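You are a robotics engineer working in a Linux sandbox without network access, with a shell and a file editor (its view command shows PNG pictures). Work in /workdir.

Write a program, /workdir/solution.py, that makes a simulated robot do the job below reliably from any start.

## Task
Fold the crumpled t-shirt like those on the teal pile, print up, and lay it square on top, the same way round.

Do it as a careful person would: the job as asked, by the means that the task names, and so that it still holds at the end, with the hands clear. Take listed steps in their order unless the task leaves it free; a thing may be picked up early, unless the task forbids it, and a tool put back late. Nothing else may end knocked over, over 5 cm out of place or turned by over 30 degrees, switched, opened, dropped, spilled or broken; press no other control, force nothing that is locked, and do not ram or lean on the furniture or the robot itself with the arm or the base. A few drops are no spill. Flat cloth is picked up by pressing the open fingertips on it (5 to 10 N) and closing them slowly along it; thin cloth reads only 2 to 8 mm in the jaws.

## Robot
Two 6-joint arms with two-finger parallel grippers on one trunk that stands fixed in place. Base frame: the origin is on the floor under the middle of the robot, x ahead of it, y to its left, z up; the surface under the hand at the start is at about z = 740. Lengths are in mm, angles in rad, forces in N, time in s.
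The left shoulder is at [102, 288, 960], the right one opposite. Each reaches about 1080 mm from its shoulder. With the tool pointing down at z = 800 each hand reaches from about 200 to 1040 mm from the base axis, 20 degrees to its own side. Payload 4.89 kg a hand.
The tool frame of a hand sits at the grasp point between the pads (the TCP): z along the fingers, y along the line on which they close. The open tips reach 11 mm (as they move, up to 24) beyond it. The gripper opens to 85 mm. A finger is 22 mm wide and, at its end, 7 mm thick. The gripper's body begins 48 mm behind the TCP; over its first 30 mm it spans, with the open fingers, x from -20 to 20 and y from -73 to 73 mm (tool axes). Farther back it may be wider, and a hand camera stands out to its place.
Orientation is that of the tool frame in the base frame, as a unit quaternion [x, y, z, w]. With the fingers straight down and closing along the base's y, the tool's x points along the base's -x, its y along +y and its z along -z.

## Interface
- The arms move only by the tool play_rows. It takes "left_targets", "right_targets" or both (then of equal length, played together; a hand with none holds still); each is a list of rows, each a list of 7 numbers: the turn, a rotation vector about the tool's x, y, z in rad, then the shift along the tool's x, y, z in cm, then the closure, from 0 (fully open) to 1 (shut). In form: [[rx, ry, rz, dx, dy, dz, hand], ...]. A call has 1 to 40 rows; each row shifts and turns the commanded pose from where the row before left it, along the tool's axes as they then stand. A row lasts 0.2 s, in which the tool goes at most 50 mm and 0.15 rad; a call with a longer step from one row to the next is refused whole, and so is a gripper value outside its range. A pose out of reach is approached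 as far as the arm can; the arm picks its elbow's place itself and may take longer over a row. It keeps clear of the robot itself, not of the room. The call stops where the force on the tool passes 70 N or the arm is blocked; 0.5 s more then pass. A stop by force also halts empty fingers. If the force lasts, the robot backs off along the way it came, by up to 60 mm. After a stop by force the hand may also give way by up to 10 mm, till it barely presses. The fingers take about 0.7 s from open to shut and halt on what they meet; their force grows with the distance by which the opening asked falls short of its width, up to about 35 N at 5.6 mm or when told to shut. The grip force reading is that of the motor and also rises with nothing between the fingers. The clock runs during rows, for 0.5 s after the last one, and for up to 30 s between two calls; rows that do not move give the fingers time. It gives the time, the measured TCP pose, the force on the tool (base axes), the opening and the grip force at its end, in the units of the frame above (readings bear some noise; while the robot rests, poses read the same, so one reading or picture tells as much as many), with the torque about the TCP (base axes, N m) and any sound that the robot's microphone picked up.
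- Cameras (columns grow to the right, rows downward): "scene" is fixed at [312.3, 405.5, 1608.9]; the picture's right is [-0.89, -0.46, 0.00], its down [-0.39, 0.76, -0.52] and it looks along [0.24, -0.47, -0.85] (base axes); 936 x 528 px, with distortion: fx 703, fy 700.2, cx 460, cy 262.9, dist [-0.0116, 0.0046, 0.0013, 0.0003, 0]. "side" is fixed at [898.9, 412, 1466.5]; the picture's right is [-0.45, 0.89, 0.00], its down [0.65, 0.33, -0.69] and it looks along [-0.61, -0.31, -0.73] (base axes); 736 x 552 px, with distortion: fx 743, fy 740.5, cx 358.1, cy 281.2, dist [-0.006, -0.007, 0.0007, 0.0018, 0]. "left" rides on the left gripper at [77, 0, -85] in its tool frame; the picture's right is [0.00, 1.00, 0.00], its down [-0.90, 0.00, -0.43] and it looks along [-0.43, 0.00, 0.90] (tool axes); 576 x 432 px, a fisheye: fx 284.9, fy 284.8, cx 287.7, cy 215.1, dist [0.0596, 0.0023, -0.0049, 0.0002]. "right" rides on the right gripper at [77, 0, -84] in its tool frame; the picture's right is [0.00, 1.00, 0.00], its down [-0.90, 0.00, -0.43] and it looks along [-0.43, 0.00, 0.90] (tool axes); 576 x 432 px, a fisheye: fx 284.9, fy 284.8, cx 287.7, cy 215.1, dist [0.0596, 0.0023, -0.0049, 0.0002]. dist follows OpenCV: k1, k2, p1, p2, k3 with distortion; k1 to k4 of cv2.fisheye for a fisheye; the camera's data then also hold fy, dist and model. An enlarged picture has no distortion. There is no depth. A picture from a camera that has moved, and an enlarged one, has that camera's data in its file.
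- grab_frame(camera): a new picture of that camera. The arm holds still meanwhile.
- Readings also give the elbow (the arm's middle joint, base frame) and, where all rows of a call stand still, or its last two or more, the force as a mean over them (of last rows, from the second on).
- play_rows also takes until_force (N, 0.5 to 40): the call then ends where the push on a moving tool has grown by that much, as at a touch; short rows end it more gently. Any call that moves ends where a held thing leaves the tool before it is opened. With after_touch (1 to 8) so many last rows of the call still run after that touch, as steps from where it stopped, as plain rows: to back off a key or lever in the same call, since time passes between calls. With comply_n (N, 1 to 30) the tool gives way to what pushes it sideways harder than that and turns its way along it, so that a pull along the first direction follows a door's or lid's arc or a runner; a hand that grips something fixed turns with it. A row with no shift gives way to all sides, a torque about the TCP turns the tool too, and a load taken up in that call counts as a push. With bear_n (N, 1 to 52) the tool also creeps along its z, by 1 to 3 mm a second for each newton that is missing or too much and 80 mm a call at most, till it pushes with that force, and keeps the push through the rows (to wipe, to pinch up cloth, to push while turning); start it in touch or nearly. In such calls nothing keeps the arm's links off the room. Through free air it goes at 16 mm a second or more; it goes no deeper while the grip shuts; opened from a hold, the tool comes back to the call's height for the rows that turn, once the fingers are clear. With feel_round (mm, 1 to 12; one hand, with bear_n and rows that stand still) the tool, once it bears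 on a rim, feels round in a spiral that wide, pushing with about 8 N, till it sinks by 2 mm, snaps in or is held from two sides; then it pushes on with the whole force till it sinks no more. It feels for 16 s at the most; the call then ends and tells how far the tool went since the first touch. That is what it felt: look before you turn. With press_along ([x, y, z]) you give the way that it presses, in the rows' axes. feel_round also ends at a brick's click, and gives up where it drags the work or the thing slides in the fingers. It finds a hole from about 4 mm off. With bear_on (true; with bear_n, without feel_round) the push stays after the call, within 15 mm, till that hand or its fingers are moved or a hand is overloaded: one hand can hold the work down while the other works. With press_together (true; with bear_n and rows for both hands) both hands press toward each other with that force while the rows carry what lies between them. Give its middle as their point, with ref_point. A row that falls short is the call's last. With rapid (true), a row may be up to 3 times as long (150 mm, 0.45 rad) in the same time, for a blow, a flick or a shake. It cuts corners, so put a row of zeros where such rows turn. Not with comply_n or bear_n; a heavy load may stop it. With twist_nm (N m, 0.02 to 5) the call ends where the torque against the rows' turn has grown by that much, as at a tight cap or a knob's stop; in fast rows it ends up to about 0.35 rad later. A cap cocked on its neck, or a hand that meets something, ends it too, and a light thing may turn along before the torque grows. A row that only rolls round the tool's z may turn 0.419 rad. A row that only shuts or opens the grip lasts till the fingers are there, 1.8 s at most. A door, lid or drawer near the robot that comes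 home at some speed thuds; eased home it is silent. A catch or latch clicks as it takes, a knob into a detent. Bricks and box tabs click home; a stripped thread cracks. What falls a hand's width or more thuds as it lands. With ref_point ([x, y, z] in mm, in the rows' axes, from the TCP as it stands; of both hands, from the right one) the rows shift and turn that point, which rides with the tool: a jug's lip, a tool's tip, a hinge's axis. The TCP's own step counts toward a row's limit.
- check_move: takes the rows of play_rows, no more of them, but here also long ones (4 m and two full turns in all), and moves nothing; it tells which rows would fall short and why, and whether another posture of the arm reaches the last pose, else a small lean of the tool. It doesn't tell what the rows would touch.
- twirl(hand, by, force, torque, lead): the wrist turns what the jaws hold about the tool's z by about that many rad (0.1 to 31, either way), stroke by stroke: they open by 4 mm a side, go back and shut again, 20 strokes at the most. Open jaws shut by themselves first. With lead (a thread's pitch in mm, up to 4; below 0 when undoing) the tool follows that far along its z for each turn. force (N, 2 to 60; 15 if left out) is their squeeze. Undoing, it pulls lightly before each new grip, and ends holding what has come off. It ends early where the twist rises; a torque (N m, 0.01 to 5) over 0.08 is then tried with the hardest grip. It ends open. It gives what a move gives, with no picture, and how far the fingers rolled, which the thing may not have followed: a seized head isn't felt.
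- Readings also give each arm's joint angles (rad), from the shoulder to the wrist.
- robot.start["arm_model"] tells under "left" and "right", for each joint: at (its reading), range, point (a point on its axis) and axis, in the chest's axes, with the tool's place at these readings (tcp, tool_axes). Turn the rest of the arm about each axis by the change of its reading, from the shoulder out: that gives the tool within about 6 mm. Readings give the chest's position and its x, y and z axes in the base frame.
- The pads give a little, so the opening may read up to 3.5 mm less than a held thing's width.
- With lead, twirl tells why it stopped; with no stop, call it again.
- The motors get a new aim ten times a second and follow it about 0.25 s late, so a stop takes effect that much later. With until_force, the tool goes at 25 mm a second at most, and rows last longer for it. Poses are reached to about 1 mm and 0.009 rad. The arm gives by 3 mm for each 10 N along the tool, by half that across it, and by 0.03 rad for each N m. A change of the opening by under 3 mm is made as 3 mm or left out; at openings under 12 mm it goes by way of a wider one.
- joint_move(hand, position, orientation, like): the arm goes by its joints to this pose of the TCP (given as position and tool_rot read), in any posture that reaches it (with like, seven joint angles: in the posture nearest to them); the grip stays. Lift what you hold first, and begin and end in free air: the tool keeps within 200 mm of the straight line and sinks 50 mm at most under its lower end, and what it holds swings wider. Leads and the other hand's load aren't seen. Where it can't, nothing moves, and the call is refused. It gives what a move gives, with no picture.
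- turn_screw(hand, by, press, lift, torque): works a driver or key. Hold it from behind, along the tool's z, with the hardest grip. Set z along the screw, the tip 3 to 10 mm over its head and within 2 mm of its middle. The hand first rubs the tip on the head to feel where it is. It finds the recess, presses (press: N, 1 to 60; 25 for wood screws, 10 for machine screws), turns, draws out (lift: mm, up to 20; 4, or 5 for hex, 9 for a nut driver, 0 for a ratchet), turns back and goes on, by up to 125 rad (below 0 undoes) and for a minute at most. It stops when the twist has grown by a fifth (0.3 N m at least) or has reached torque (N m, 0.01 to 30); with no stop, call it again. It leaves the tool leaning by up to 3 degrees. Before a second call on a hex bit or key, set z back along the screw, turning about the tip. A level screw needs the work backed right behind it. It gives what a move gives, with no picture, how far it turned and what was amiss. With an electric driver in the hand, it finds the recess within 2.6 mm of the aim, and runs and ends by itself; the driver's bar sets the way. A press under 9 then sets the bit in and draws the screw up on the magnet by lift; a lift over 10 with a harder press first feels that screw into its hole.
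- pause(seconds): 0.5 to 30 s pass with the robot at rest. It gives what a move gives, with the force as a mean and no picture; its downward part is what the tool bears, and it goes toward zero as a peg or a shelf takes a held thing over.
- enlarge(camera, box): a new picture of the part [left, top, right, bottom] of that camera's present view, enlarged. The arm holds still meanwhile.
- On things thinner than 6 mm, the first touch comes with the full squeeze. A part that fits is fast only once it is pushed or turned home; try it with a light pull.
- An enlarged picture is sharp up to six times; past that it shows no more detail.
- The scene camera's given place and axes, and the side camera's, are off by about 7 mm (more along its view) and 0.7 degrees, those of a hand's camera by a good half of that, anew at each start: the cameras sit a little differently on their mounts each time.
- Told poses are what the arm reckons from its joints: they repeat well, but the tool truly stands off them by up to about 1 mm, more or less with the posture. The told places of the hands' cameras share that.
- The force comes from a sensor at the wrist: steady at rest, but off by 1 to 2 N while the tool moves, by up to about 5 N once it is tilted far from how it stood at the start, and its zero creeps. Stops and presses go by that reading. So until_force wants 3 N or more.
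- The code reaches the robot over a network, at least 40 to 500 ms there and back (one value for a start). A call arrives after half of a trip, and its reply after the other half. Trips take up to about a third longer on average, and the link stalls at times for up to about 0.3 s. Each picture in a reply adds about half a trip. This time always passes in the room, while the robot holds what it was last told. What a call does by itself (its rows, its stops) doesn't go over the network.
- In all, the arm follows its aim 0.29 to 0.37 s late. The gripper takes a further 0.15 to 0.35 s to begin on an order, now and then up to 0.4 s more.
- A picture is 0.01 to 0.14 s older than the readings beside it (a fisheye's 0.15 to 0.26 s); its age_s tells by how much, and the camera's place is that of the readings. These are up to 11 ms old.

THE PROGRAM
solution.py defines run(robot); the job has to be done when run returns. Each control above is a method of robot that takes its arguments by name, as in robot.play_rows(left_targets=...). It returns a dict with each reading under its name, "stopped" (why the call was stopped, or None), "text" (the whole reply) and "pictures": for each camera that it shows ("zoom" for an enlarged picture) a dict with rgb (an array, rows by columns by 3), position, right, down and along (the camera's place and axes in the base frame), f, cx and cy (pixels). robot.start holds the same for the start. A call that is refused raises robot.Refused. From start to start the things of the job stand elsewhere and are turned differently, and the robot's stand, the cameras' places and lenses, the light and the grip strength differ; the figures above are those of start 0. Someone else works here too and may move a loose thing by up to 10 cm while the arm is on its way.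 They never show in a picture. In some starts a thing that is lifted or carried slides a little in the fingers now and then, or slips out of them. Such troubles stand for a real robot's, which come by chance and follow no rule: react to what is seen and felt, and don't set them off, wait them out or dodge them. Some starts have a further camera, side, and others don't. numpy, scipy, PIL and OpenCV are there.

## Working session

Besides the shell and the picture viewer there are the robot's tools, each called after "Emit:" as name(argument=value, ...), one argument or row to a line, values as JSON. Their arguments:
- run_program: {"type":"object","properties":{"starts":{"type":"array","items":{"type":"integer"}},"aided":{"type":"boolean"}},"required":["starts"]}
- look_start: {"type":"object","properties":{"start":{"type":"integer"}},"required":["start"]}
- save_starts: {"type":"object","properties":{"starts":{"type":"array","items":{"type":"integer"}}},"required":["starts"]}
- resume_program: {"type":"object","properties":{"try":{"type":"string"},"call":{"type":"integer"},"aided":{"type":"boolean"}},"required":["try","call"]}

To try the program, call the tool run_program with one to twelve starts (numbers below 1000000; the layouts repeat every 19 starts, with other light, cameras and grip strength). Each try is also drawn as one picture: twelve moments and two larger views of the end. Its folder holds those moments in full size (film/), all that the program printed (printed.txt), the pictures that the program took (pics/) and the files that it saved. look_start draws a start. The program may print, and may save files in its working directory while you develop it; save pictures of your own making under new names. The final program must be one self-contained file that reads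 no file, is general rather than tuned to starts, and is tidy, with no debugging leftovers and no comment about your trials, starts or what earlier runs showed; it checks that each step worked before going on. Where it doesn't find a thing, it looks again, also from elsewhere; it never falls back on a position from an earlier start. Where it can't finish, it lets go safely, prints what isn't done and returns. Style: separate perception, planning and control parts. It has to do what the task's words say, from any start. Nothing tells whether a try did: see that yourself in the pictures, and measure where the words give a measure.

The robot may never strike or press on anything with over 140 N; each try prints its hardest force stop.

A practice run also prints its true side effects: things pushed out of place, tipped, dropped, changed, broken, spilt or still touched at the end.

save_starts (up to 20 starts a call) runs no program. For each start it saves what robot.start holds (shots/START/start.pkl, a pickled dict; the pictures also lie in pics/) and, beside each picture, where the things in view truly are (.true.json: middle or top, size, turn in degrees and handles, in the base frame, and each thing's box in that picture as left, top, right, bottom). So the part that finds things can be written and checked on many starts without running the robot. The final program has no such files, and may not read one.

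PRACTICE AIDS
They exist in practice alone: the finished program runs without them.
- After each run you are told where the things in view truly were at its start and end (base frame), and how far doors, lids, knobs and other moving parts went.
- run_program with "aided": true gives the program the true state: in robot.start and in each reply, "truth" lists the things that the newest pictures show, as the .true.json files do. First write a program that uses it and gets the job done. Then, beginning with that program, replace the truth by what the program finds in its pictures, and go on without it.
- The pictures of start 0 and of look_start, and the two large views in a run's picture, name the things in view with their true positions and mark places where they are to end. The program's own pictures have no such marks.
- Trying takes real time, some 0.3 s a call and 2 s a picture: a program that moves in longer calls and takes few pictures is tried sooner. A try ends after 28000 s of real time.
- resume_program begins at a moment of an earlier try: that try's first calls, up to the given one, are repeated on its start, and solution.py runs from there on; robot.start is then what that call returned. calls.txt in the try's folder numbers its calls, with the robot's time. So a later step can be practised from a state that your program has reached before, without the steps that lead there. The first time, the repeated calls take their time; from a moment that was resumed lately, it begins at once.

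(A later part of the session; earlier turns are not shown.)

```bash
cd /workdir && ls; cat loc.py lk.py dv.py devlib.py; ls mock* -d; wc -l mock*/*.py 2>/dev/null; nproc; free -g
```

```text
__pycache__
devlib.py
dv.py
e1.py
ex.py
final.py
hx
kin.py
lk.py
loc
loc.py
mk.py
pics
runs
shots
sim
solution.py
src
start0
t2.py
t3.py
t4.py
t5.py
t_arm.py
v
vz.py
xp.py
"""python3 loc.py program.py tag start[:seed]... : run a program on the offline mock"""
import sys, os, time, runpy, traceback, pickle, shutil, numpy as np, cv2
os.environ['OMP_NUM_THREADS']='1'; cv2.setNumThreads(1)
sys.path[:0]=['/workdir','/workdir/sim']
import mock
from devlib import sheet
def one(a):
    prog,tag,spec=a; no,seed=(list(map(int,spec.split(':')))+[int(spec.split(':')[0])])[:2]
    d=f'/workdir/loc/{tag}_start{no}_{seed}'; shutil.rmtree(d,ignore_errors=True); os.makedirs(d+'/pics'); os.chdir(d); t=time.time()
    r=mock.Robot(no,seed,out=d if os.environ.get('PICS') else None,slip=float(os.environ.get('SLIP',0))); out=sys.stdout; sys.stdout=open('printed.txt','w',buffering=1); err=''
    try: runpy.run_path(prog)['run'](r)
    except Exception: traceback.print_exc(file=sys.stdout); err='CRASH '+' | '.join(traceback.format_exc().strip().split('\n')[-4:])[-300:]
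    sys.stdout=out; r.tick({},1); r.snap(); F=[]; last=None
    for f in r.film:
        if last is None or np.abs(f[2]-last).max()>60 or f is r.film[-1]: F.append(f); last=f[2]
    cv2.imwrite('film.png',sheet([r.plan_view(X,hs,f'{n} {tt:.0f}s',6,side=X[:,2].max()>1150) for n,tt,X,hs in F],6)); cv2.imwrite('end.png',r.plan_view(r.c.X,None,f'{no}:{seed}',4))
    pickle.dump(r.film,open('film.pkl','wb')); v=''
    if hasattr(mock,'verdict'): v=mock.verdict(r)
    print(f'{no}:{seed} real {time.time()-t:.0f} sim {r.t:.0f} active {r.active:.0f} open {r.truth()[0]["lies_open"]}',v,r.events[:3],err,flush=True); return d
if __name__=='__main__':
    from multiprocessing import Pool
    jobs=[(os.path.abspath(sys.argv[1]),sys.argv[2],s) for s in sys.argv[3:]]
    with Pool(2,maxtasksperchild=1) as p: ds=p.map(one,jobs,1)
    cv2.imwrite(f'/workdir/v/{sys.argv[2]}.png',sheet([cv2.imread(d+'/end.png') for d in ds],4))
"""lk.py cols scale dir[:first[:count]]... : sheet of the looks with the match"""
from dv import *
def tile(f,k=3.,wide=False):
    ps,r=load(f)
    if r is None: return
    pl=Plan(ps,(r.front-12,r.right),(r.back,r.left)); pa=pl.patches(r.pile.distance(pl.grid)>45)
    x1=r.back+10; y1=r.left+20; y0=r.right if wide else r.pile.centre()[1]+120
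    im=np.ascontiguousarray(ortho(ps[0],744,(r.front-40,x1),(y0,y1),k,False)); uv=lambda q:(int((y1-q[1])/k),int((x1-q[0])/k)); t=''
    if pa:
        p=pa[0]; m=Match(p,pl.squares(p))
        for q,ok in list(zip(m.frame.point(SHIRT.outline),m.fits(m.frame)))[::2]: cv2.circle(im,uv(q),1,(0,255,0) if ok else (0,0,255),-1)
        for g in (1,-1):
            sd=Side(m,g)
            for h,c in ((sd.seam_hold(),(255,0,255)),(sd.fold_hold(282),(0,255,255))):
                for sp in h.spots if h else []: cv2.line(im,uv(sp.point-20*sp.inward),uv(sp.point+20*sp.inward),c,2)
        t=f'q{m.quality:.0f} {"UP" if m.print_up else ""} a{p.area/1000:.0f}'
    cv2.putText(im,f'{number(f)}:{f[-7:-4]} '+t,(3,12),0,.45,(255,0,0),1); return im
if __name__=='__main__':
    ims=[]
    for a in sys.argv[3:]:
        d,*o=a.split(':'); o=[int(x) for x in o]+[0,99][len(o):]
        fs=[f for f in sorted(glob.glob(d+'/p*.pkl')) if int(f[-7:-4])>=o[0]]
        ims+=[t for t in (tile(f,float(sys.argv[2])) for f in fs[:o[1]]) if t is not None]
    cv2.imwrite('v/a.png',sheet(ims,int(sys.argv[1])))
import pickle,glob,time,sys,re
for f in ('a_geometry','b_perception','c_arms','d_plans'): exec(compile(open(f'/workdir/src/{f}.py').read(),f,'exec'))
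from devlib import load_pic, sheet, ortho
sys.path.insert(0,'/workdir/sim')
PILES={0:(502,-374),1:(652,-624),2:(502,-324),3:(452,-324),4:(652,-524),5:(452,-374),6:(652,-424),7:(752,-524),8:(702,-474),9:(452,-524),10:(652,-524),11:(602,-574),12:(452,-624),13:(502,-574),14:(552,-924),15:(452,-524),16:(702,-674),17:(502,-324),18:(452,-524)}
def load(f):
    ps,r=pickle.load(open(f,'rb'))
    for p in ps: p['classes']=classify(p['rgb'])
    return ps,r and Room(*r[:5],Block(Frame(*r[5][:2]),*r[5][2:]),r[6])
def number(f): return int(re.search(r'start(\d+)',f).group(1))
import pickle, numpy as np, cv2, json, glob, os
def load_pic(path):
    d=json.load(open(path.replace('.png','.json')))
    d={k:(np.array(v,float) if isinstance(v,list) else v) for k,v in d.items()}
    d['rgb']=cv2.imread(path)[:,:,::-1].copy()
    return d
def start(i): return pickle.load(open(f'/workdir/shots/{i}/start.pkl','rb'))
def project(p,P):
    P=np.asarray(P,float)-p['position']
    x=P@p['right'];y=P@p['down'];z=P@p['along']
    k=p.get('dist'); fy=p.get('fy',p['f'])
    if p.get('model')=='fisheye':
        r=np.hypot(x,y); th=np.arctan2(r,z); t2=th*th
        d=th*(1+t2*(k[0]+t2*(k[1]+t2*(k[2]+t2*k[3]))))/np.maximum(r,1e-9)
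        u,v=x*d,y*d; ok=th<1.25
    else:
        ok=z>1; z=np.maximum(z,1); u,v=x/z,y/z; r2=u*u+v*v; ok&=r2<1.2
        if k is not None:
            g=1+r2*(k[0]+r2*(k[1]+r2*k[4]))
            u,v=u*g+2*k[2]*u*v+k[3]*(r2+2*u*u), v*g+k[2]*(r2+2*v*v)+2*k[3]*u*v
    return np.where(ok,u*p['f']+p['cx'],-1e4),np.where(ok,v*fy+p['cy'],-1e4)
def ortho(p,z=740,xr=(150,1250),yr=(-1200,1000),s=2.0,grid=True):
    xs=np.arange(xr[1],xr[0],-s); ys=np.arange(yr[1],yr[0],-s)
    X,Y=np.meshgrid(xs,ys,indexing='ij')
    u,v=project(p,np.stack([X,Y,X*0+z],-1))
    im=cv2.remap(np.ascontiguousarray(p['rgb'][:,:,::-1]),u.astype('f4'),v.astype('f4'),cv2.INTER_LINEAR)
    if grid:
        for x in range(int(np.ceil(xr[0]/100))*100,int(xr[1]),100):
            r=int((xr[1]-x)/s); cv2.putText(im,str(x),(0,r+4),0,0.35,(0,0,255),1)
            for y in range(int(np.ceil(yr[0]/100))*100,int(yr[1]),100):
                c=int((yr[1]-y)/s); cv2.circle(im,(c,r),1,(0,0,255),-1)
        for y in range(int(np.ceil(yr[0]/100))*100,int(yr[1]),100):
            c=int((yr[1]-y)/s); cv2.putText(im,str(y),(c-12,10),0,0.35,(0,0,255),1)
    return im
def sheet(ims,cols,w=None,labels=None):
    out=[]
    for i,im in enumerate(ims):
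        if w: im=cv2.resize(im,(w,int(im.shape[0]*w/im.shape[1])),interpolation=cv2.INTER_AREA)
        im=np.ascontiguousarray(im).copy()
        if labels: cv2.putText(im,str(labels[i]),(4,16),0,0.5,(0,0,255),1)
        out.append(im)
    H=max(i.shape[0] for i in out);W=max(i.shape[1] for i in out)
    out=[cv2.copyMakeBorder(i,0,H-i.shape[0],0,W-i.shape[1],0) for i in out]
    while len(out)%cols: out.append(out[0]*0)
    return np.vstack([np.hstack(out[r:r+cols]) for r in range(0,len(out),cols)])
2
               total        used        free      shared  buff/cache   available
Mem:               3           0           3           0           0           3
Swap:              0           0           0ls: cannot access 'mock*': No such file or directory
```

```bash
cd /workdir && ls sim; wc -l sim/*.py sim/*.c* 2>/dev/null; cat sim/mock.py | head -220; ls runs runs/*
```

```text
cloth.py
heaps
jit.py
kernels.py
mock.py
   48 sim/cloth.py
  126 sim/jit.py
  169 sim/kernels.py
  229 sim/mock.py
  572 total
"""Offline stand-in for the robot: rough cloth, kinematics and pictures."""
import sys, os, math, pickle, json, numpy as np, cv2
sys.path[:0]=['/workdir','/workdir/sim']
from cloth import *
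from kin import *
from devlib import project, start as real_start
H=('left','right'); TZ=740.
PILES={0:(502,-374),1:(652,-624),2:(502,-324),3:(452,-324),4:(652,-524),5:(452,-374),6:(652,-424),7:(752,-524),8:(702,-474),9:(452,-524),10:(652,-524),11:(602,-574),12:(452,-624),13:(502,-574),14:(552,-924),15:(452,-524),16:(702,-674),17:(502,-324),18:(452,-524)}
def tipz(gap): return 11+13*(1-(min(gap,85)/85)**2.4)
def slerp(R0,R1,t):
    w=rotvec(R0.T@R1); a=np.linalg.norm(w); return R0 if a<1e-9 else R0@turn(w/a,a*t)
def box_mesh(lo,hi,h=9):
    V=[];T=[]
    for ax in range(3):
        a,b=(ax+1)%3,(ax+2)%3; na,nb=[int((hi[k]-lo[k])/h)+2 for k in (a,b)]
        for c in (lo[ax],hi[ax]):
            g=np.zeros((na,nb,3)); g[...,ax]=c; g[...,a]=np.linspace(lo[a],hi[a],na)[:,None]; g[...,b]=np.linspace(lo[b],hi[b],nb)
            T.append(quads(na,nb)+sum(len(v) for v in V)); V.append(g.reshape(-1,3))
    return np.vstack(V),np.vstack(T)
def quads(na,nb):
    i=np.arange(na*nb).reshape(na,nb); a,b,c,d=i[:-1,:-1].ravel(),i[1:,:-1].ravel(),i[1:,1:].ravel(),i[:-1,1:].ravel()
    return np.vstack([np.c_[a,b,c],np.c_[a,c,d]])
def tube(a,b,r):
    d=b-a; L=np.linalg.norm(d); d=d/L; u=np.cross(d,[.3,.5,.81]); u/=np.linalg.norm(u); v=np.cross(d,u)
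    t=np.r_[-r*.7,np.linspace(-r*.5,L+r*.5,int(L/40)+2),L+r*.7]; rr=np.r_[0,np.full(len(t)-2,r),0]; an=np.linspace(0,2*np.pi,11)
    g=a+t[:,None,None]*d+rr[:,None,None]*(np.cos(an)[:,None]*u+np.sin(an)[:,None]*v); return g.reshape(-1,3),quads(len(t),11)
def seg_dist(a,b,c,d):
    t=np.linspace(0,1,9)[:,None]; P=a+(b-a)*t; e=d-c; u=np.clip((P-c)@e/(e@e),0,1)[:,None]; return np.linalg.norm(P-c-u*e,axis=1).min()
TEAL=np.array([42,98,108.])
def front_tex(x,y):
    """x across (viewer's right), y below the top"""
    c=np.tile(TEAL,(len(x),1)); sq=(y>163)&(y<227)
    for x0,col in ((-70,(205,175,30)),(0,(205,208,205)),(70,(200,95,35))): c[sq&(abs(x-x0)<32)&~((abs(x-x0)<5)&(abs(y-195)<18))]=col
    c[(y>243)&(y<272)&(abs(x)<102)&(np.sin(x*.35+y*.2)>-.2)]=(190,200,200)
    r=np.hypot(x/95,y/100); c[(abs(r-1)<.03)|(abs(r-.8)<.02)]*=.8
    return c
class Refused(Exception): pass
class Robot:
    Refused=Refused
    def __init__(s,no,seed=0,out=None,state=None,crumple='tip',slip=0.):
        s.rng=np.random.default_rng(no*1000+seed); st=real_start(no%19); s.real=st; s.out=out; s.slip=slip
        s.pile=np.array(PILES[no%19],float); s.e=s.pile[0]-255; s.yr=s.pile[1]-268; s.yl=s.yr+1456
        s.arm={h:UR(st,h) for h in H}; s.cmd={h:(np.array(st[h+'_position']),Rot.from_quat(st[h+'_tool_rot']).as_matrix()) for h in H}
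        s.at=dict(s.cmd); s.gap={h:85. for h in H}; s.want={h:85. for h in H}; s.held={h:None for h in H}; s.t=0; s.calls=0; s.calm=0; s.events=[]; s.film=[]; s.active=0
        s.mount={h:(s.rng.normal(0,2,3),Rot.from_rotvec(s.rng.normal(0,.004,3)).as_matrix()) for h in H}
        s.tint=s.rng.uniform(.6,1.05)*s.rng.uniform(.94,1.06,3)
        c=s.c=Cloth(); px,py=s.pile; s.top=779
        c.boxes([((s.e,s.yr-50,700),(s.e+850,s.yl,TZ),c.mut),((px-186,py-143,700),(px+186,py+143,s.top),.6),((s.e+800,-3e3,0),(3e3,3e3,3e3),.2),((-3e3,-3e3,0),(3e3,s.yr,3e3),.2),((-200,-560,700),(150,560,797),.3),((-3e3,-3e3,-50),(3e3,3e3,0),.5)])
        if state is not None: c.P[:,:3]=state-c.O
        else:
            t=[t for f in ('left','right') for t in json.load(open(f'/workdir/shots/{no%19}/pics/000_{f}.true.json'))['things']][0]
            f=f'/workdir/sim/heaps/{seed%24}.npy'
            X=np.load(f)@turn(Z,s.rng.uniform(0,6.28)).T; X[:,:2]+=np.array(t['centre'][:2])-X[:,:2].mean(0); X[:,0]+=max(0,s.e+20-X[:,0].min()); c.P[:,:3]=X-c.O
        s.calm=100; s.start=s.reading(); s.start['arm_model']=st['arm_model']; s.start['pictures']={h:s.picture(h) for h in H}
    def links(s,h,pose=None):
        p,R=pose or s.at[h]; q=s.arm[h].solve(p,R)[0]; P=s.arm[h].num.fk(q)[2]; W=p-242*R[:,2]; lat=P[1]-P[0]
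        return [(P[0],P[1],62),(P[1],P[2]+lat*.95,55),(P[2]+lat*.95,P[2],60),(P[2],P[3],45),(P[3],P[4],45),(P[4],W,45),(W,p-75*R[:,2],42),(p+R@[40,0,-110],p+R@[85,0,-100],14)]
    def tick(s,goal,T):
        c=s.c; n=max(1,round(T/.02)); frm=dict(s.cmd)
        for k in range(1,n+1):
            touch=False
            for h in H:
                p,R=s.at[h]
                if h in goal:
                    gp=frm[h][0]+(goal[h][0]-frm[h][0])*k/n; gR=slerp(frm[h][1],goal[h][1],k/n)
                else: gp,gR=s.cmd[h]
                p=p+(gp-p)*.18; R=slerp(R,gR,.18); s.at[h]=(p,R)
                g0=s.gap[h]; hd=s.held[h]; lo=0 if hd is None else hd['gap']
                s.gap[h]=g=float(np.clip(max(s.want[h],lo),g0-2.4,g0+2.4))
                if hd is not None and (s.want[h]>hd['g0'] or g>g0 and g>lo+6): s.drop(h); hd=None
                if hd is None and g<g0-.01 and p[2]<1900:
                    l=(c.X-p)@R; m=(abs(l[:,0])<14+c.h*.2)&(abs(l[:,1])<g0/2+3+c.h*.2)&(l[:,2]<tipz(g0)+4+11*abs(R[2,0]))&(l[:,2]>-22)&(c.W>0)
                    if m.sum()>=2 and g0>14:
                        i=np.nonzero(m)[0]; hd=s.held[h]=dict(i=i,l=l[i],g0=g0,gap=min(3+.45*len(i),12)); c.W[i]=0; c.U[i,3]=1
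                if hd is not None:
                    if s.slip and p[2]>850 and s.rng.random()<s.slip*.02: s.drop(h); s.events.append(f'slip {h} {s.t:.0f}'); s.lost=h; continue
                    l=hd['l'].copy(); f=min(1,g/hd['g0']); half=hd['g0']/2+4
                    l[:,2]-=.75*math.sqrt(1-f*f)*np.maximum(half-abs(l[:,1]),0); l[:,1]*=f
                    c.V[hd['i'],:3]=(p+l@R.T-c.X[hd['i']])/.02; touch=True
            if touch: s.calm=0
            if s.calm<25:
                for _ in range(4): c.frame()
                s.active+=.02; s.quiet=getattr(s,'quiet',0)+1 if not touch else 0
                s.calm=s.calm+1 if np.percentile(np.abs(c.V).max(1),98)<25 or s.quiet>120 and c.X[:,2].max()<950 else 0
            s.t+=.02
        for h in goal: s.cmd[h]=goal[h]
    def taut(s):
        a,b=(s.c.uv[s.held[h]['i']] for h in H); return np.linalg.norm(a[:,None]-b,axis=2).min()-10
    def drop(s,h): i=s.held[h]['i']; s.c.W[i]=1; s.c.U[i,3]=0; s.held[h]=None; s.calm=0
    def floor(s,p):
        z=s.top if abs(p[0]-s.pile[0])<190 and abs(p[1]-s.pile[1])<147 else TZ if p[0]>s.e-5 else 0
        X=s.c.X; m=(np.hypot(*(X[:,:2]-p[:2]).T)<30)&(X[:,2]<z+60)&(s.c.W>0)
        return z+min(m.sum()*.35,25)
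    def low(s,h,p,R): return p[2]-tipz(s.gap[h])*abs(R[2,2])-11*abs(R[2,0])-(s.gap[h]/2+7)*abs(R[2,1])
    def reading(s,stopped=None,extra='',force=None):
        r=dict(stopped=stopped,text=extra,pictures={},clock=round(s.t,1))
        for h in H:
            p,R=s.at[h]; r[h+'_position']=p.round(1).tolist(); r[h+'_tool_rot']=Rot.from_matrix(R).as_quat().round(3).tolist()
            f=s.rng.normal(0,.3,3)+[0,0,(force or {}).get(h,0)]
            o=H[1-H.index(h)]
            if s.held[h] and s.held[o]:
                d=s.at[o][0]-p; L=np.linalg.norm(s.c.uv[s.held[h]['i']][:,None]-s.c.uv[s.held[o]['i']],axis=2).min()+25; f+=d/np.linalg.norm(d)*max(0,np.linalg.norm(d)-L)*.15
            r[h+'_contact_force']=f.round(1).tolist(); r[h+'_mean force']=f.round(2).tolist(); r[h+'_finger_gap']=round(s.gap[h],1); r[h+'_grip_force']=30. if s.want[h]<1 else 0.
            q=s.arm[h].solve(p,R)[0]; r[h+'_joint angles']=np.insert(q,2,0).tolist()
        r['chest position']=[0,0,960]; r['chest axes']=np.eye(3).tolist(); r['truth']=s.truth(); return r
    def truth(s):
        c=s.c; X=c.X; f=lambda *u:X[np.argmin(np.linalg.norm(c.uv-u,axis=1))].round().tolist(); hx=HALF[1][0]; sx,sy=max(HALF)
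        im=np.zeros((700,800),'u1')
        for t in np.round((X[:,:2]+[0,1200])/3).astype('i4')[c.T]: cv2.fillConvexPoly(im,t,1)
        return [dict(name='teal t-shirt',centre=X.mean(0).round().tolist(),corners=[X[np.argmin(X[:,2])].tolist()],own_corners=[f(-hx,0),f(hx,0),f(sx,sy),f(-sx,sy)],neck=f(*HALF[-1]),lies_open=round(im.sum()*9/cv2.contourArea(outline().astype('f4')),2)),dict(name='folded teal t-shirt',centre=[*s.pile,769])]
    def play_rows(s,left_targets=None,right_targets=None,rapid=False,bear_n=None,until_force=None):
        rows={h:r for h,r in zip(H,(left_targets,right_targets)) if r is not None}; s.calls+=1; s.lost=None
        n=len(next(iter(rows.values()))); lim=3 if rapid else 1; json.dumps(rows)
        if not 1<=n<=40 or any(len(r)!=n for r in rows.values()): raise Refused('row count')
        for r in rows.values():
            r=np.array(r)
            if np.linalg.norm(r[:,3:6],axis=1).max()>5*lim or np.linalg.norm(r[:,:3],axis=1).max()>.15*lim or r[:,6].min()<0 or r[:,6].max()>1: raise Refused('step too long')
        stopped=None; extra=''; force={}; s.tick({},.1)
        for k in range(n):
            goal={}; T=.2
            for h,r in rows.items():
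                p,R=s.cmd[h]; r=np.array(r[k]); p1=p+R@r[3:6]*10; R1=R@Rot.from_rotvec(r[:3]).as_matrix()
                q0=s.arm[h].solve(p,R)[0]; q1=s.arm[h].solve(p1,R1)[0]
                if not s.arm[h].ok(p1,R1,816) or abs(q1-q0).max()>1.5: extra=f'{h} hand out of reach, approached as far as the arm can: row {k+1} {q1.round(2)}'; break
                T=max(T,abs(q1-q0).max()/1.3); still=abs(r[:6]).max()<1e-3
                s.want[h]=85*(1-r[6])
                if still: T=max(T,abs(s.gap[h]-max(s.want[h],5))/120+.25*(abs(s.gap[h]-s.want[h])>13))
                if until_force: T=max(T,np.linalg.norm(p1-p)/25)
                deep=s.floor(p1)-s.low(h,p1,R1)
                if bear_n:
                    if s.held[h] is None and deep>-60: p1=p1+R1[:,2]*-deep/abs(R1[2,2]); T=max(T,-deep/16)
                    force[h]=bear_n
                elif deep>0 and s.held[h] is None:
                    force[h]=deep*3.3
                    if until_force and deep>1: p1=p1+[0,0,deep-1]; stopped='touch'; force[h]=until_force
                    elif s.low(h,p1,R1)<TZ-15: p1=p1+[0,0,deep]; stopped='the force on the tool passed its limit'; s.events.append(f'FORCE {h} {s.t:.0f}')
                goal[h]=(p1,R1)
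            if extra: s.events.append(extra); break
            if until_force and len(goal)==2 and s.held['left'] and s.held['right']:
                span=np.linalg.norm(goal['left'][0]-goal['right'][0]); was=np.linalg.norm(s.cmd['left'][0]-s.cmd['right'][0]); most=s.taut()+until_force/.15
                if span>most:
                    f=np.clip((most-was)/(span-was+1e-6),0,1); goal={h:(s.cmd[h][0]+(g[0]-s.cmd[h][0])*f,g[1]) for h,g in goal.items()}; stopped='touch'; T*=max(f,.1)
            L={h:s.links(h,goal.get(h,s.cmd[h])) for h in H}
            if min(seg_dist(a,b,c,d)-r-q for a,b,r in L['left'][1:] for c,d,q in L['right'][1:])<15: stopped='the arm was blocked (arm near the other arm)'; s.events.append(f'ARMS {s.t:.0f}'); break
            for h in goal:
                for j,(a,b,r) in enumerate(L[h]):
                    for x in (a,b):
                        if x[0]+r>s.e+800 or x[1]-r<s.yr or (x[2]-r<TZ and x[0]>s.e) or (j>2 and x[0]-r<150 and x[2]-r<800): stopped='the arm was blocked'; s.events.append(f'WALL {h} link {j} {x.round()} {s.t:.0f}')
            if stopped and stopped!='touch': break
            s.tick(goal,T)
            if s.lost: stopped='the held thing left the tool'
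            if stopped: break
        s.tick({},.5); s.snap(); return s.reading(stopped,extra,force)
    def snap(s): s.film.append((s.calls,s.t,s.c.X.astype('f4'),{h:s.at[h][0] for h in H}))
    def pause(s,seconds): s.calls+=1; s.tick({},seconds); return s.reading()
    def camera(s,h,true=False):
        p,R=s.at[h]; d={k:v for k,v in s.real['pictures'][h].items() if k!='rgb'}; dp,dR=s.mount[h] if true else (np.zeros(3),np.eye(3))
        d.update(position=p+R@([77,0,-85]+dp),right=R@dR@[0,1,0],down=R@dR@[-.903,0,-.43],along=R@dR@[-.43,0,.903]); return d
    def picture(s,h,box=None):
        cam=s.camera(h,True); told=s.camera(h); w,ht=576,432
        def rays(u,v):
            x,y=(u-cam['cx'])/cam['f'],(v-cam['cy'])/cam['fy']; r=np.hypot(x,y)+1e-9; th=r.copy(); k=cam['dist']
            for _ in range(4): th=r/(1+k[0]*th**2+k[1]*th**4+k[2]*th**6)
            return np.stack([x/r*np.sin(th),y/r*np.sin(th),np.cos(th)],-1)
        if box is None:
            if not hasattr(s,'_rays'): s._rays=rays(*np.meshgrid(np.arange(w)*1.,np.arange(ht)*1.))
            D=s._rays
        else:
            D=rays(np.array([box[0],box[2],box[0],box[2]])*1.,np.array([box[1],box[1],box[3],box[3]])*1.); D=D[:,:2]/D[:,2:]; lo,hi=D.min(0),D.max(0); f=576/(hi-lo).max(); m=(lo+hi)/2; ht=576
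            for d in (cam,told): d.update(f=f,cx=288-m[0]*f,cy=288-m[1]*f); [d.pop(k) for k in ('fy','dist','model')]
            u,v=np.meshgrid(np.arange(w),np.arange(ht)); D=np.stack([(u-cam['cx'])/f,(v-cam['cy'])/f,u*0+1.],-1); D/=np.linalg.norm(D,axis=2)[...,None]
        told['rgb']=s.render(cam,D,h); return told
    def render(s,cam,D,own=None):
        ht,w=D.shape[:2]; D=(D.reshape(-1,3)@np.array([cam['right'],cam['down'],cam['along']])).astype('f4'); o=cam['position'].astype('f4'); Zb=np.full(w*ht,1e4,'f4'); col=np.full((w*ht,3),90,'f4')
        def plane(ax,val,inside,colour):
            t=(val-o[ax])/(D[:,ax]+1e-9); i=np.nonzero((t>0)&(t<Zb))[0]; P=o+D[i]*t[i,None]; m=inside(P[:,0],P[:,1],P[:,2]); i=i[m]; Zb[i]=t[i]; col[i]=colour(P[m]) if callable(colour) else colour
        px,py=s.pile; yes=lambda x,y,z:x<1e9
        plane(2,TZ,lambda x,y,z:(x>s.e)&(y<s.yl),(222,222,218)); plane(0,s.e+800,yes,lambda P:np.where(abs(P[:,2:]-TZ-3)<6,120,175)); plane(1,s.yr,yes,lambda P:np.where(abs(P[:,2:]-TZ-3)<6,120,160))
        plane(2,TZ-10,lambda x,y,z:(x>s.e+240)&(y>s.yl+15)&(y<s.yl+900),(165,195,155)); plane(2,797,lambda x,y,z:(x<150)&(x>-200)&(abs(y)<560),30)
        for z,(dx,dy) in ((745,(17,5)),(752,(17,5)),(759,(17,5)),(765,(0,0)),(772,(0,0)),(779,(0,0))):
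            plane(2,z,lambda x,y,z:(abs(y-py-dy)<143)&(x-px-dx>-186)&(x-px-dx<np.interp(abs(y-py-dy),[0,50,82,100,143],[168,172,186,172,160])),(lambda P:front_tex(py-P[:,1],px+186-P[:,0])) if z==779 else TEAL*.7)
        O=np.zeros((w*ht,4),'f4'); O2=O.copy(); I=np.full(w*ht,-1,'i4')
        def draw(V,T,A,A2):
            u,v=project(cam,V); I[:]=-1; raster(v4(np.c_[u,v,np.linalg.norm(V-o,axis=1)]),v4(A),v4(A2),np.ascontiguousarray(T,'i4'),len(T),Zb,O,O2,I,w,ht); return np.nonzero(I>=0)[0]
        c=s.c; normals(c.P,c.N,c.n,c.T,len(c.T)); i=draw(c.X,c.T,c.uv,c.N[:,:3]); fr=I[i]%2==0
        col[i]=TEAL; col[i[fr]]=front_tex(O[i[fr],0],outline()[:,1].max()-O[i[fr],1]); col[i]*=(.62+.38*abs(O2[i,2:3]))
        for h in H:
            p,R=s.at[h]; g=s.gap[h]/2; tz=tipz(2*g); V=[];T=[];C=[]
            parts=[(box_mesh(*b),28) for b in (((-11,g,tz-38),(11,g+7,tz)),((-11,-g-7,tz-38),(11,-g,tz)),((-18,g,-60),(18,g+28,tz-38)),((-18,-g-28,-60),(18,-g,tz-38)),((-30,-37,-100),(30,37,-50)))]
            parts=[((m[0]@R.T+p,m[1]),k) for m,k in parts]+[(tube(*l),k) for l,k in zip(s.links(h)[:6 if h==own else 8],(70,170,(120,175,215),170,(120,175,215),70,35,30))]
            for (v,t),k in parts: T.append(t+sum(len(x) for x in V)); V.append(v); C.append(np.ones((len(v),3))*k)
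            i=draw(np.vstack(V),np.vstack(T),np.vstack(C),np.vstack(C)); col[i]=O[i,:3]
        Z2=Zb.reshape(ht,w); ao=np.clip((Z2-cv2.GaussianBlur(np.minimum(Z2,2000),(0,0),3))/25,0,.3)*(Z2<2000)
        im=cv2.GaussianBlur(col.reshape(ht,w,3)*(1-ao[...,None]),(0,0),.7)*s.tint+s.rng.normal(0,2,(ht,w,1))
        return np.clip(im,0,255).astype('u1')
    def shot(s,name,pic):
        s.calls+=1; s.tick({},.1); r=s.reading(); r['pictures'][name]=pic
        if s.out:
            cv2.imwrite(f'{s.out}/pics/{s.calls:03d}_{name}.png',pic['rgb'][:,:,::-1]); json.dump({k:(v.tolist() if hasattr(v,'tolist') else v) for k,v in pic.items() if k!='rgb'},open(f'{s.out}/pics/{s.calls:03d}_{name}.json','w'))
        return r
    def grab_frame(s,camera): return s.shot(camera,s.picture(camera if camera in H else 'left'))
    def enlarge(s,camera,box):
        if not(0<=box[0]<box[2]<=576 and 0<=box[1]<box[3]<=432): raise Refused('box')
        return s.shot('zoom',s.picture(camera,box))
    def plan_view(s,X,hands=None,text='',k=4.,side=False):
        c=s.c; w,ht=int(1560/k),int(1100/k); im=np.full((ht,w,3),90,'f4')
        px=lambda P:np.c_[(s.yl+50-P[:,1])/k,((s.e+830-P[:,0]) if not side else (1800-P[:,2]))/k]
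        r=lambda a,b,col:cv2.rectangle(im,*[tuple(int(x) for x in q) for q in px(np.array([a,b],float))],col,-1)
        r((s.e,s.yr,700),(s.e+800,s.yl,740),(225,225,225)); r((*(s.pile-[186,143]),740),(*(s.pile+[186,143]),779),(140,170,175))
        Zb=np.full(w*ht,1e4,'f4'); O=np.zeros((w*ht,4),'f4'); O2=O.copy(); I=np.full(w*ht,-1,'i4'); N=c.N.copy(); normals(v4(X),N,c.n,c.T,len(c.T))
        raster(v4(np.c_[px(X),X[:,0] if side else -X[:,2]]),v4(np.c_[c.uv,X[:,2]]),N,c.T,len(c.T),Zb,O,O2,I,w,ht); i=np.nonzero(I>=0)[0]; fr=I[i]%2==0; f=im.reshape(-1,3)
        f[i]=(70,90,150); f[i[fr]]=front_tex(O[i[fr],0],outline()[:,1].max()-O[i[fr],1])*1.2; f[i[abs(O[i,0])>HALF[1][0]]]+=(40,30,0); f[i[O[i,1]<22]]=(150,60,90); f[i]*=.5+.5*abs(O2[i,0 if side else 2][:,None])
        Z2=Zb.reshape(ht,w); im[(Z2-cv2.erode(Z2,np.ones((3,3)))>3.5)&(Z2<5e3)]*=.6
        im=np.ascontiguousarray(np.clip(im,0,255).astype('u1')[:,:,::-1])
        for h,p in (hands or {}).items(): cv2.circle(im,tuple(int(x) for x in px(p[None])[0]),3,(0,0,255) if h=='left' else (0,160,0),-1 if p[2]<800 else 1)
        cv2.putText(im,text,(3,ht-5),0,.42,(0,255,255),1); return im
def make_heaps():
    os.makedirs('/workdir/sim/heaps',exist_ok=True)
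    for k in range(24):
        rng=np.random.default_rng(k); c=Cloth(); c.boxes([((-2e3,-2e3,600),(3e3,2e3,TZ),.5)]); c.P[:,:3]=np.c_[c.uv-[0,360],c.uv[:,0]*0]@Rot.random(random_state=k).as_matrix().T+[0,0,1400]
runs:
002_start0
003_start0
003_start1
003_start2
003_start3
003_start4
003_start5
004_start0
004_start1
004_start10
004_start14
004_start2
004_start3
004_start4
004_start5
004_start6
004_start7
004_start8
004_start9
005_start0
005_start12
005_start9
006_start0
006_start1
006_start11
006_start12
006_start13
006_start14
006_start15
006_start16
006_start17
006_start18
006_start3
006_start7
007_start1

runs/002_start0:
calls.txt
film
film.png
pics
printed.txt
solution.py

runs/003_start0:
calls.txt
film
film.png
pics
printed.txt
solution.py

runs/003_start1:
calls.txt
film
film.png
pics
printed.txt
solution.py

runs/003_start2:
calls.txt
film
film.png
pics
printed.txt
solution.py

runs/003_start3:
calls.txt
film
film.png
pics
printed.txt
solution.py

runs/003_start4:
calls.txt
film
film.png
pics
printed.txt
solution.py

runs/003_start5:
calls.txt
film
film.png
pics
printed.txt
solution.py

runs/004_start0:
calls.txt
film
film.png
pics
printed.txt
solution.py

runs/004_start1:
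calls.txt
film
film.png
pics
printed.txt
solution.py

runs/004_start10:
calls.txt
film
film.png
pics
printed.txt
solution.py

runs/004_start14:
calls.txt
film
film.png
pics
printed.txt
solution.py

runs/004_start2:
calls.txt
film
film.png
pics
printed.txt
solution.py

runs/004_start3:
calls.txt
film
film.png
pics
printed.txt
solution.py

runs/004_start4:
calls.txt
film
film.png
pics
printed.txt
solution.py

runs/004_start5:
calls.txt
film
film.png
pics
printed.txt
solution.py

runs/004_start6:
calls.txt
film
film.png
pics
printed.txt
solution.py

runs/004_start7:
calls.txt
film
film.png
pics
printed.txt
solution.py

runs/004_start8:
calls.txt
film
film.png
pics
printed.txt
solution.py

runs/004_start9:
calls.txt
film
film.png
pics
printed.txt
solution.py

runs/005_start0:
calls.txt
film
film.png
log.txt
p002_look.pkl
p003_look.pkl
p012_look.pkl
p013_look.pkl
p014_look.pkl
p021_stretch.pkl
p026_look.pkl
p027_look.pkl
p028_look.pkl
p035_stretch.pkl
p040_look.pkl
p041_look.pkl
p042_look.pkl
pics
printed.txt
solution.py

runs/005_start12:
calls.txt
film
film.png
log.txt
p002_look.pkl
p003_look.pkl
p012_look.pkl
p013_look.pkl
p014_look.pkl
p021_stretch.pkl
p026_look.pkl
p027_look.pkl
p028_look.pkl
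p035_stretch.pkl
p040_look.pkl
p041_look.pkl
p042_look.pkl
p049_stretch.pkl
p054_look.pkl
p055_look.pkl
p056_look.pkl
pics
printed.txt
solution.py

runs/005_start9:
calls.txt
film
film.png
log.txt
p002_look.pkl
p003_look.pkl
p012_look.pkl
p013_look.pkl
p014_look.pkl
p021_stretch.pkl
p026_look.pkl
p027_look.pkl
p028_look.pkl
p035_stretch.pkl
p040_look.pkl
p041_look.pkl
p042_look.pkl
pics
printed.txt
solution.py

runs/006_start0:
calls.txt
film
film.png
log.txt
p003.pkl
p006.pkl
p008.pkl
p010.pkl
p013.pkl
pics
printed.txt
solution.py

runs/006_start1:
calls.txt
film
film.png
log.txt
p003.pkl
p006.pkl
p008.pkl
p010.pkl
p013.pkl
pics
printed.txt
solution.py

runs/006_start11:
calls.txt
film
film.png
log.txt
p003.pkl
p006.pkl
p008.pkl
p010.pkl
p013.pkl
pics
printed.txt
solution.py

runs/006_start12:
calls.txt
film
film.png
log.txt
p003.pkl
p006.pkl
p008.pkl
p010.pkl
p013.pkl
pics
printed.txt
solution.py

runs/006_start13:
calls.txt
film
film.png
log.txt
p003.pkl
p006.pkl
p008.pkl
p010.pkl
p013.pkl
pics
printed.txt
solution.py

runs/006_start14:
calls.txt
film
film.png
log.txt
p003.pkl
p006.pkl
p008.pkl
p010.pkl
p013.pkl
pics
printed.txt
solution.py

runs/006_start15:
calls.txt
film
film.png
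log.txt
p003.pkl
p006.pkl
p008.pkl
p010.pkl
p013.pkl
pics
printed.txt
solution.py

runs/006_start16:
calls.txt
film
film.png
log.txt
p003.pkl
p006.pkl
p008.pkl
p010.pkl
p013.pkl
pics
printed.txt
solution.py

runs/006_start17:
calls.txt
film
film.png
log.txt
p003.pkl
p006.pkl
p008.pkl
p010.pkl
p013.pkl
pics
printed.txt
solution.py

runs/006_start18:
calls.txt
film
film.png
log.txt
p003.pkl
p006.pkl
p008.pkl
p010.pkl
p013.pkl
pics
printed.txt
solution.py

runs/006_start3:
calls.txt
film
film.png
log.txt
p003.pkl
p006.pkl
p008.pkl
p010.pkl
p013.pkl
pics
printed.txt
solution.py

runs/006_start7:
calls.txt
film
film.png
log.txt
p003.pkl
p006.pkl
p008.pkl
p010.pkl
p012.pkl
p014.pkl
p017.pkl
p020.pkl
p022.pkl
p024.pkl
p026.pkl
p028.pkl
p031.pkl
p034.pkl
p036.pkl
p038.pkl
p041.pkl
pics
printed.txt
solution.py

runs/007_start1:
calls.txt
film
film.png
log.txt
p003.pkl
p006.pkl
p008.pkl
p010.pkl
p012.pkl
p014.pkl
p016.pkl
p018.pkl
p020.pkl
p022.pkl
p051.pkl
p053.pkl
pics
printed.txt
solution.py
```

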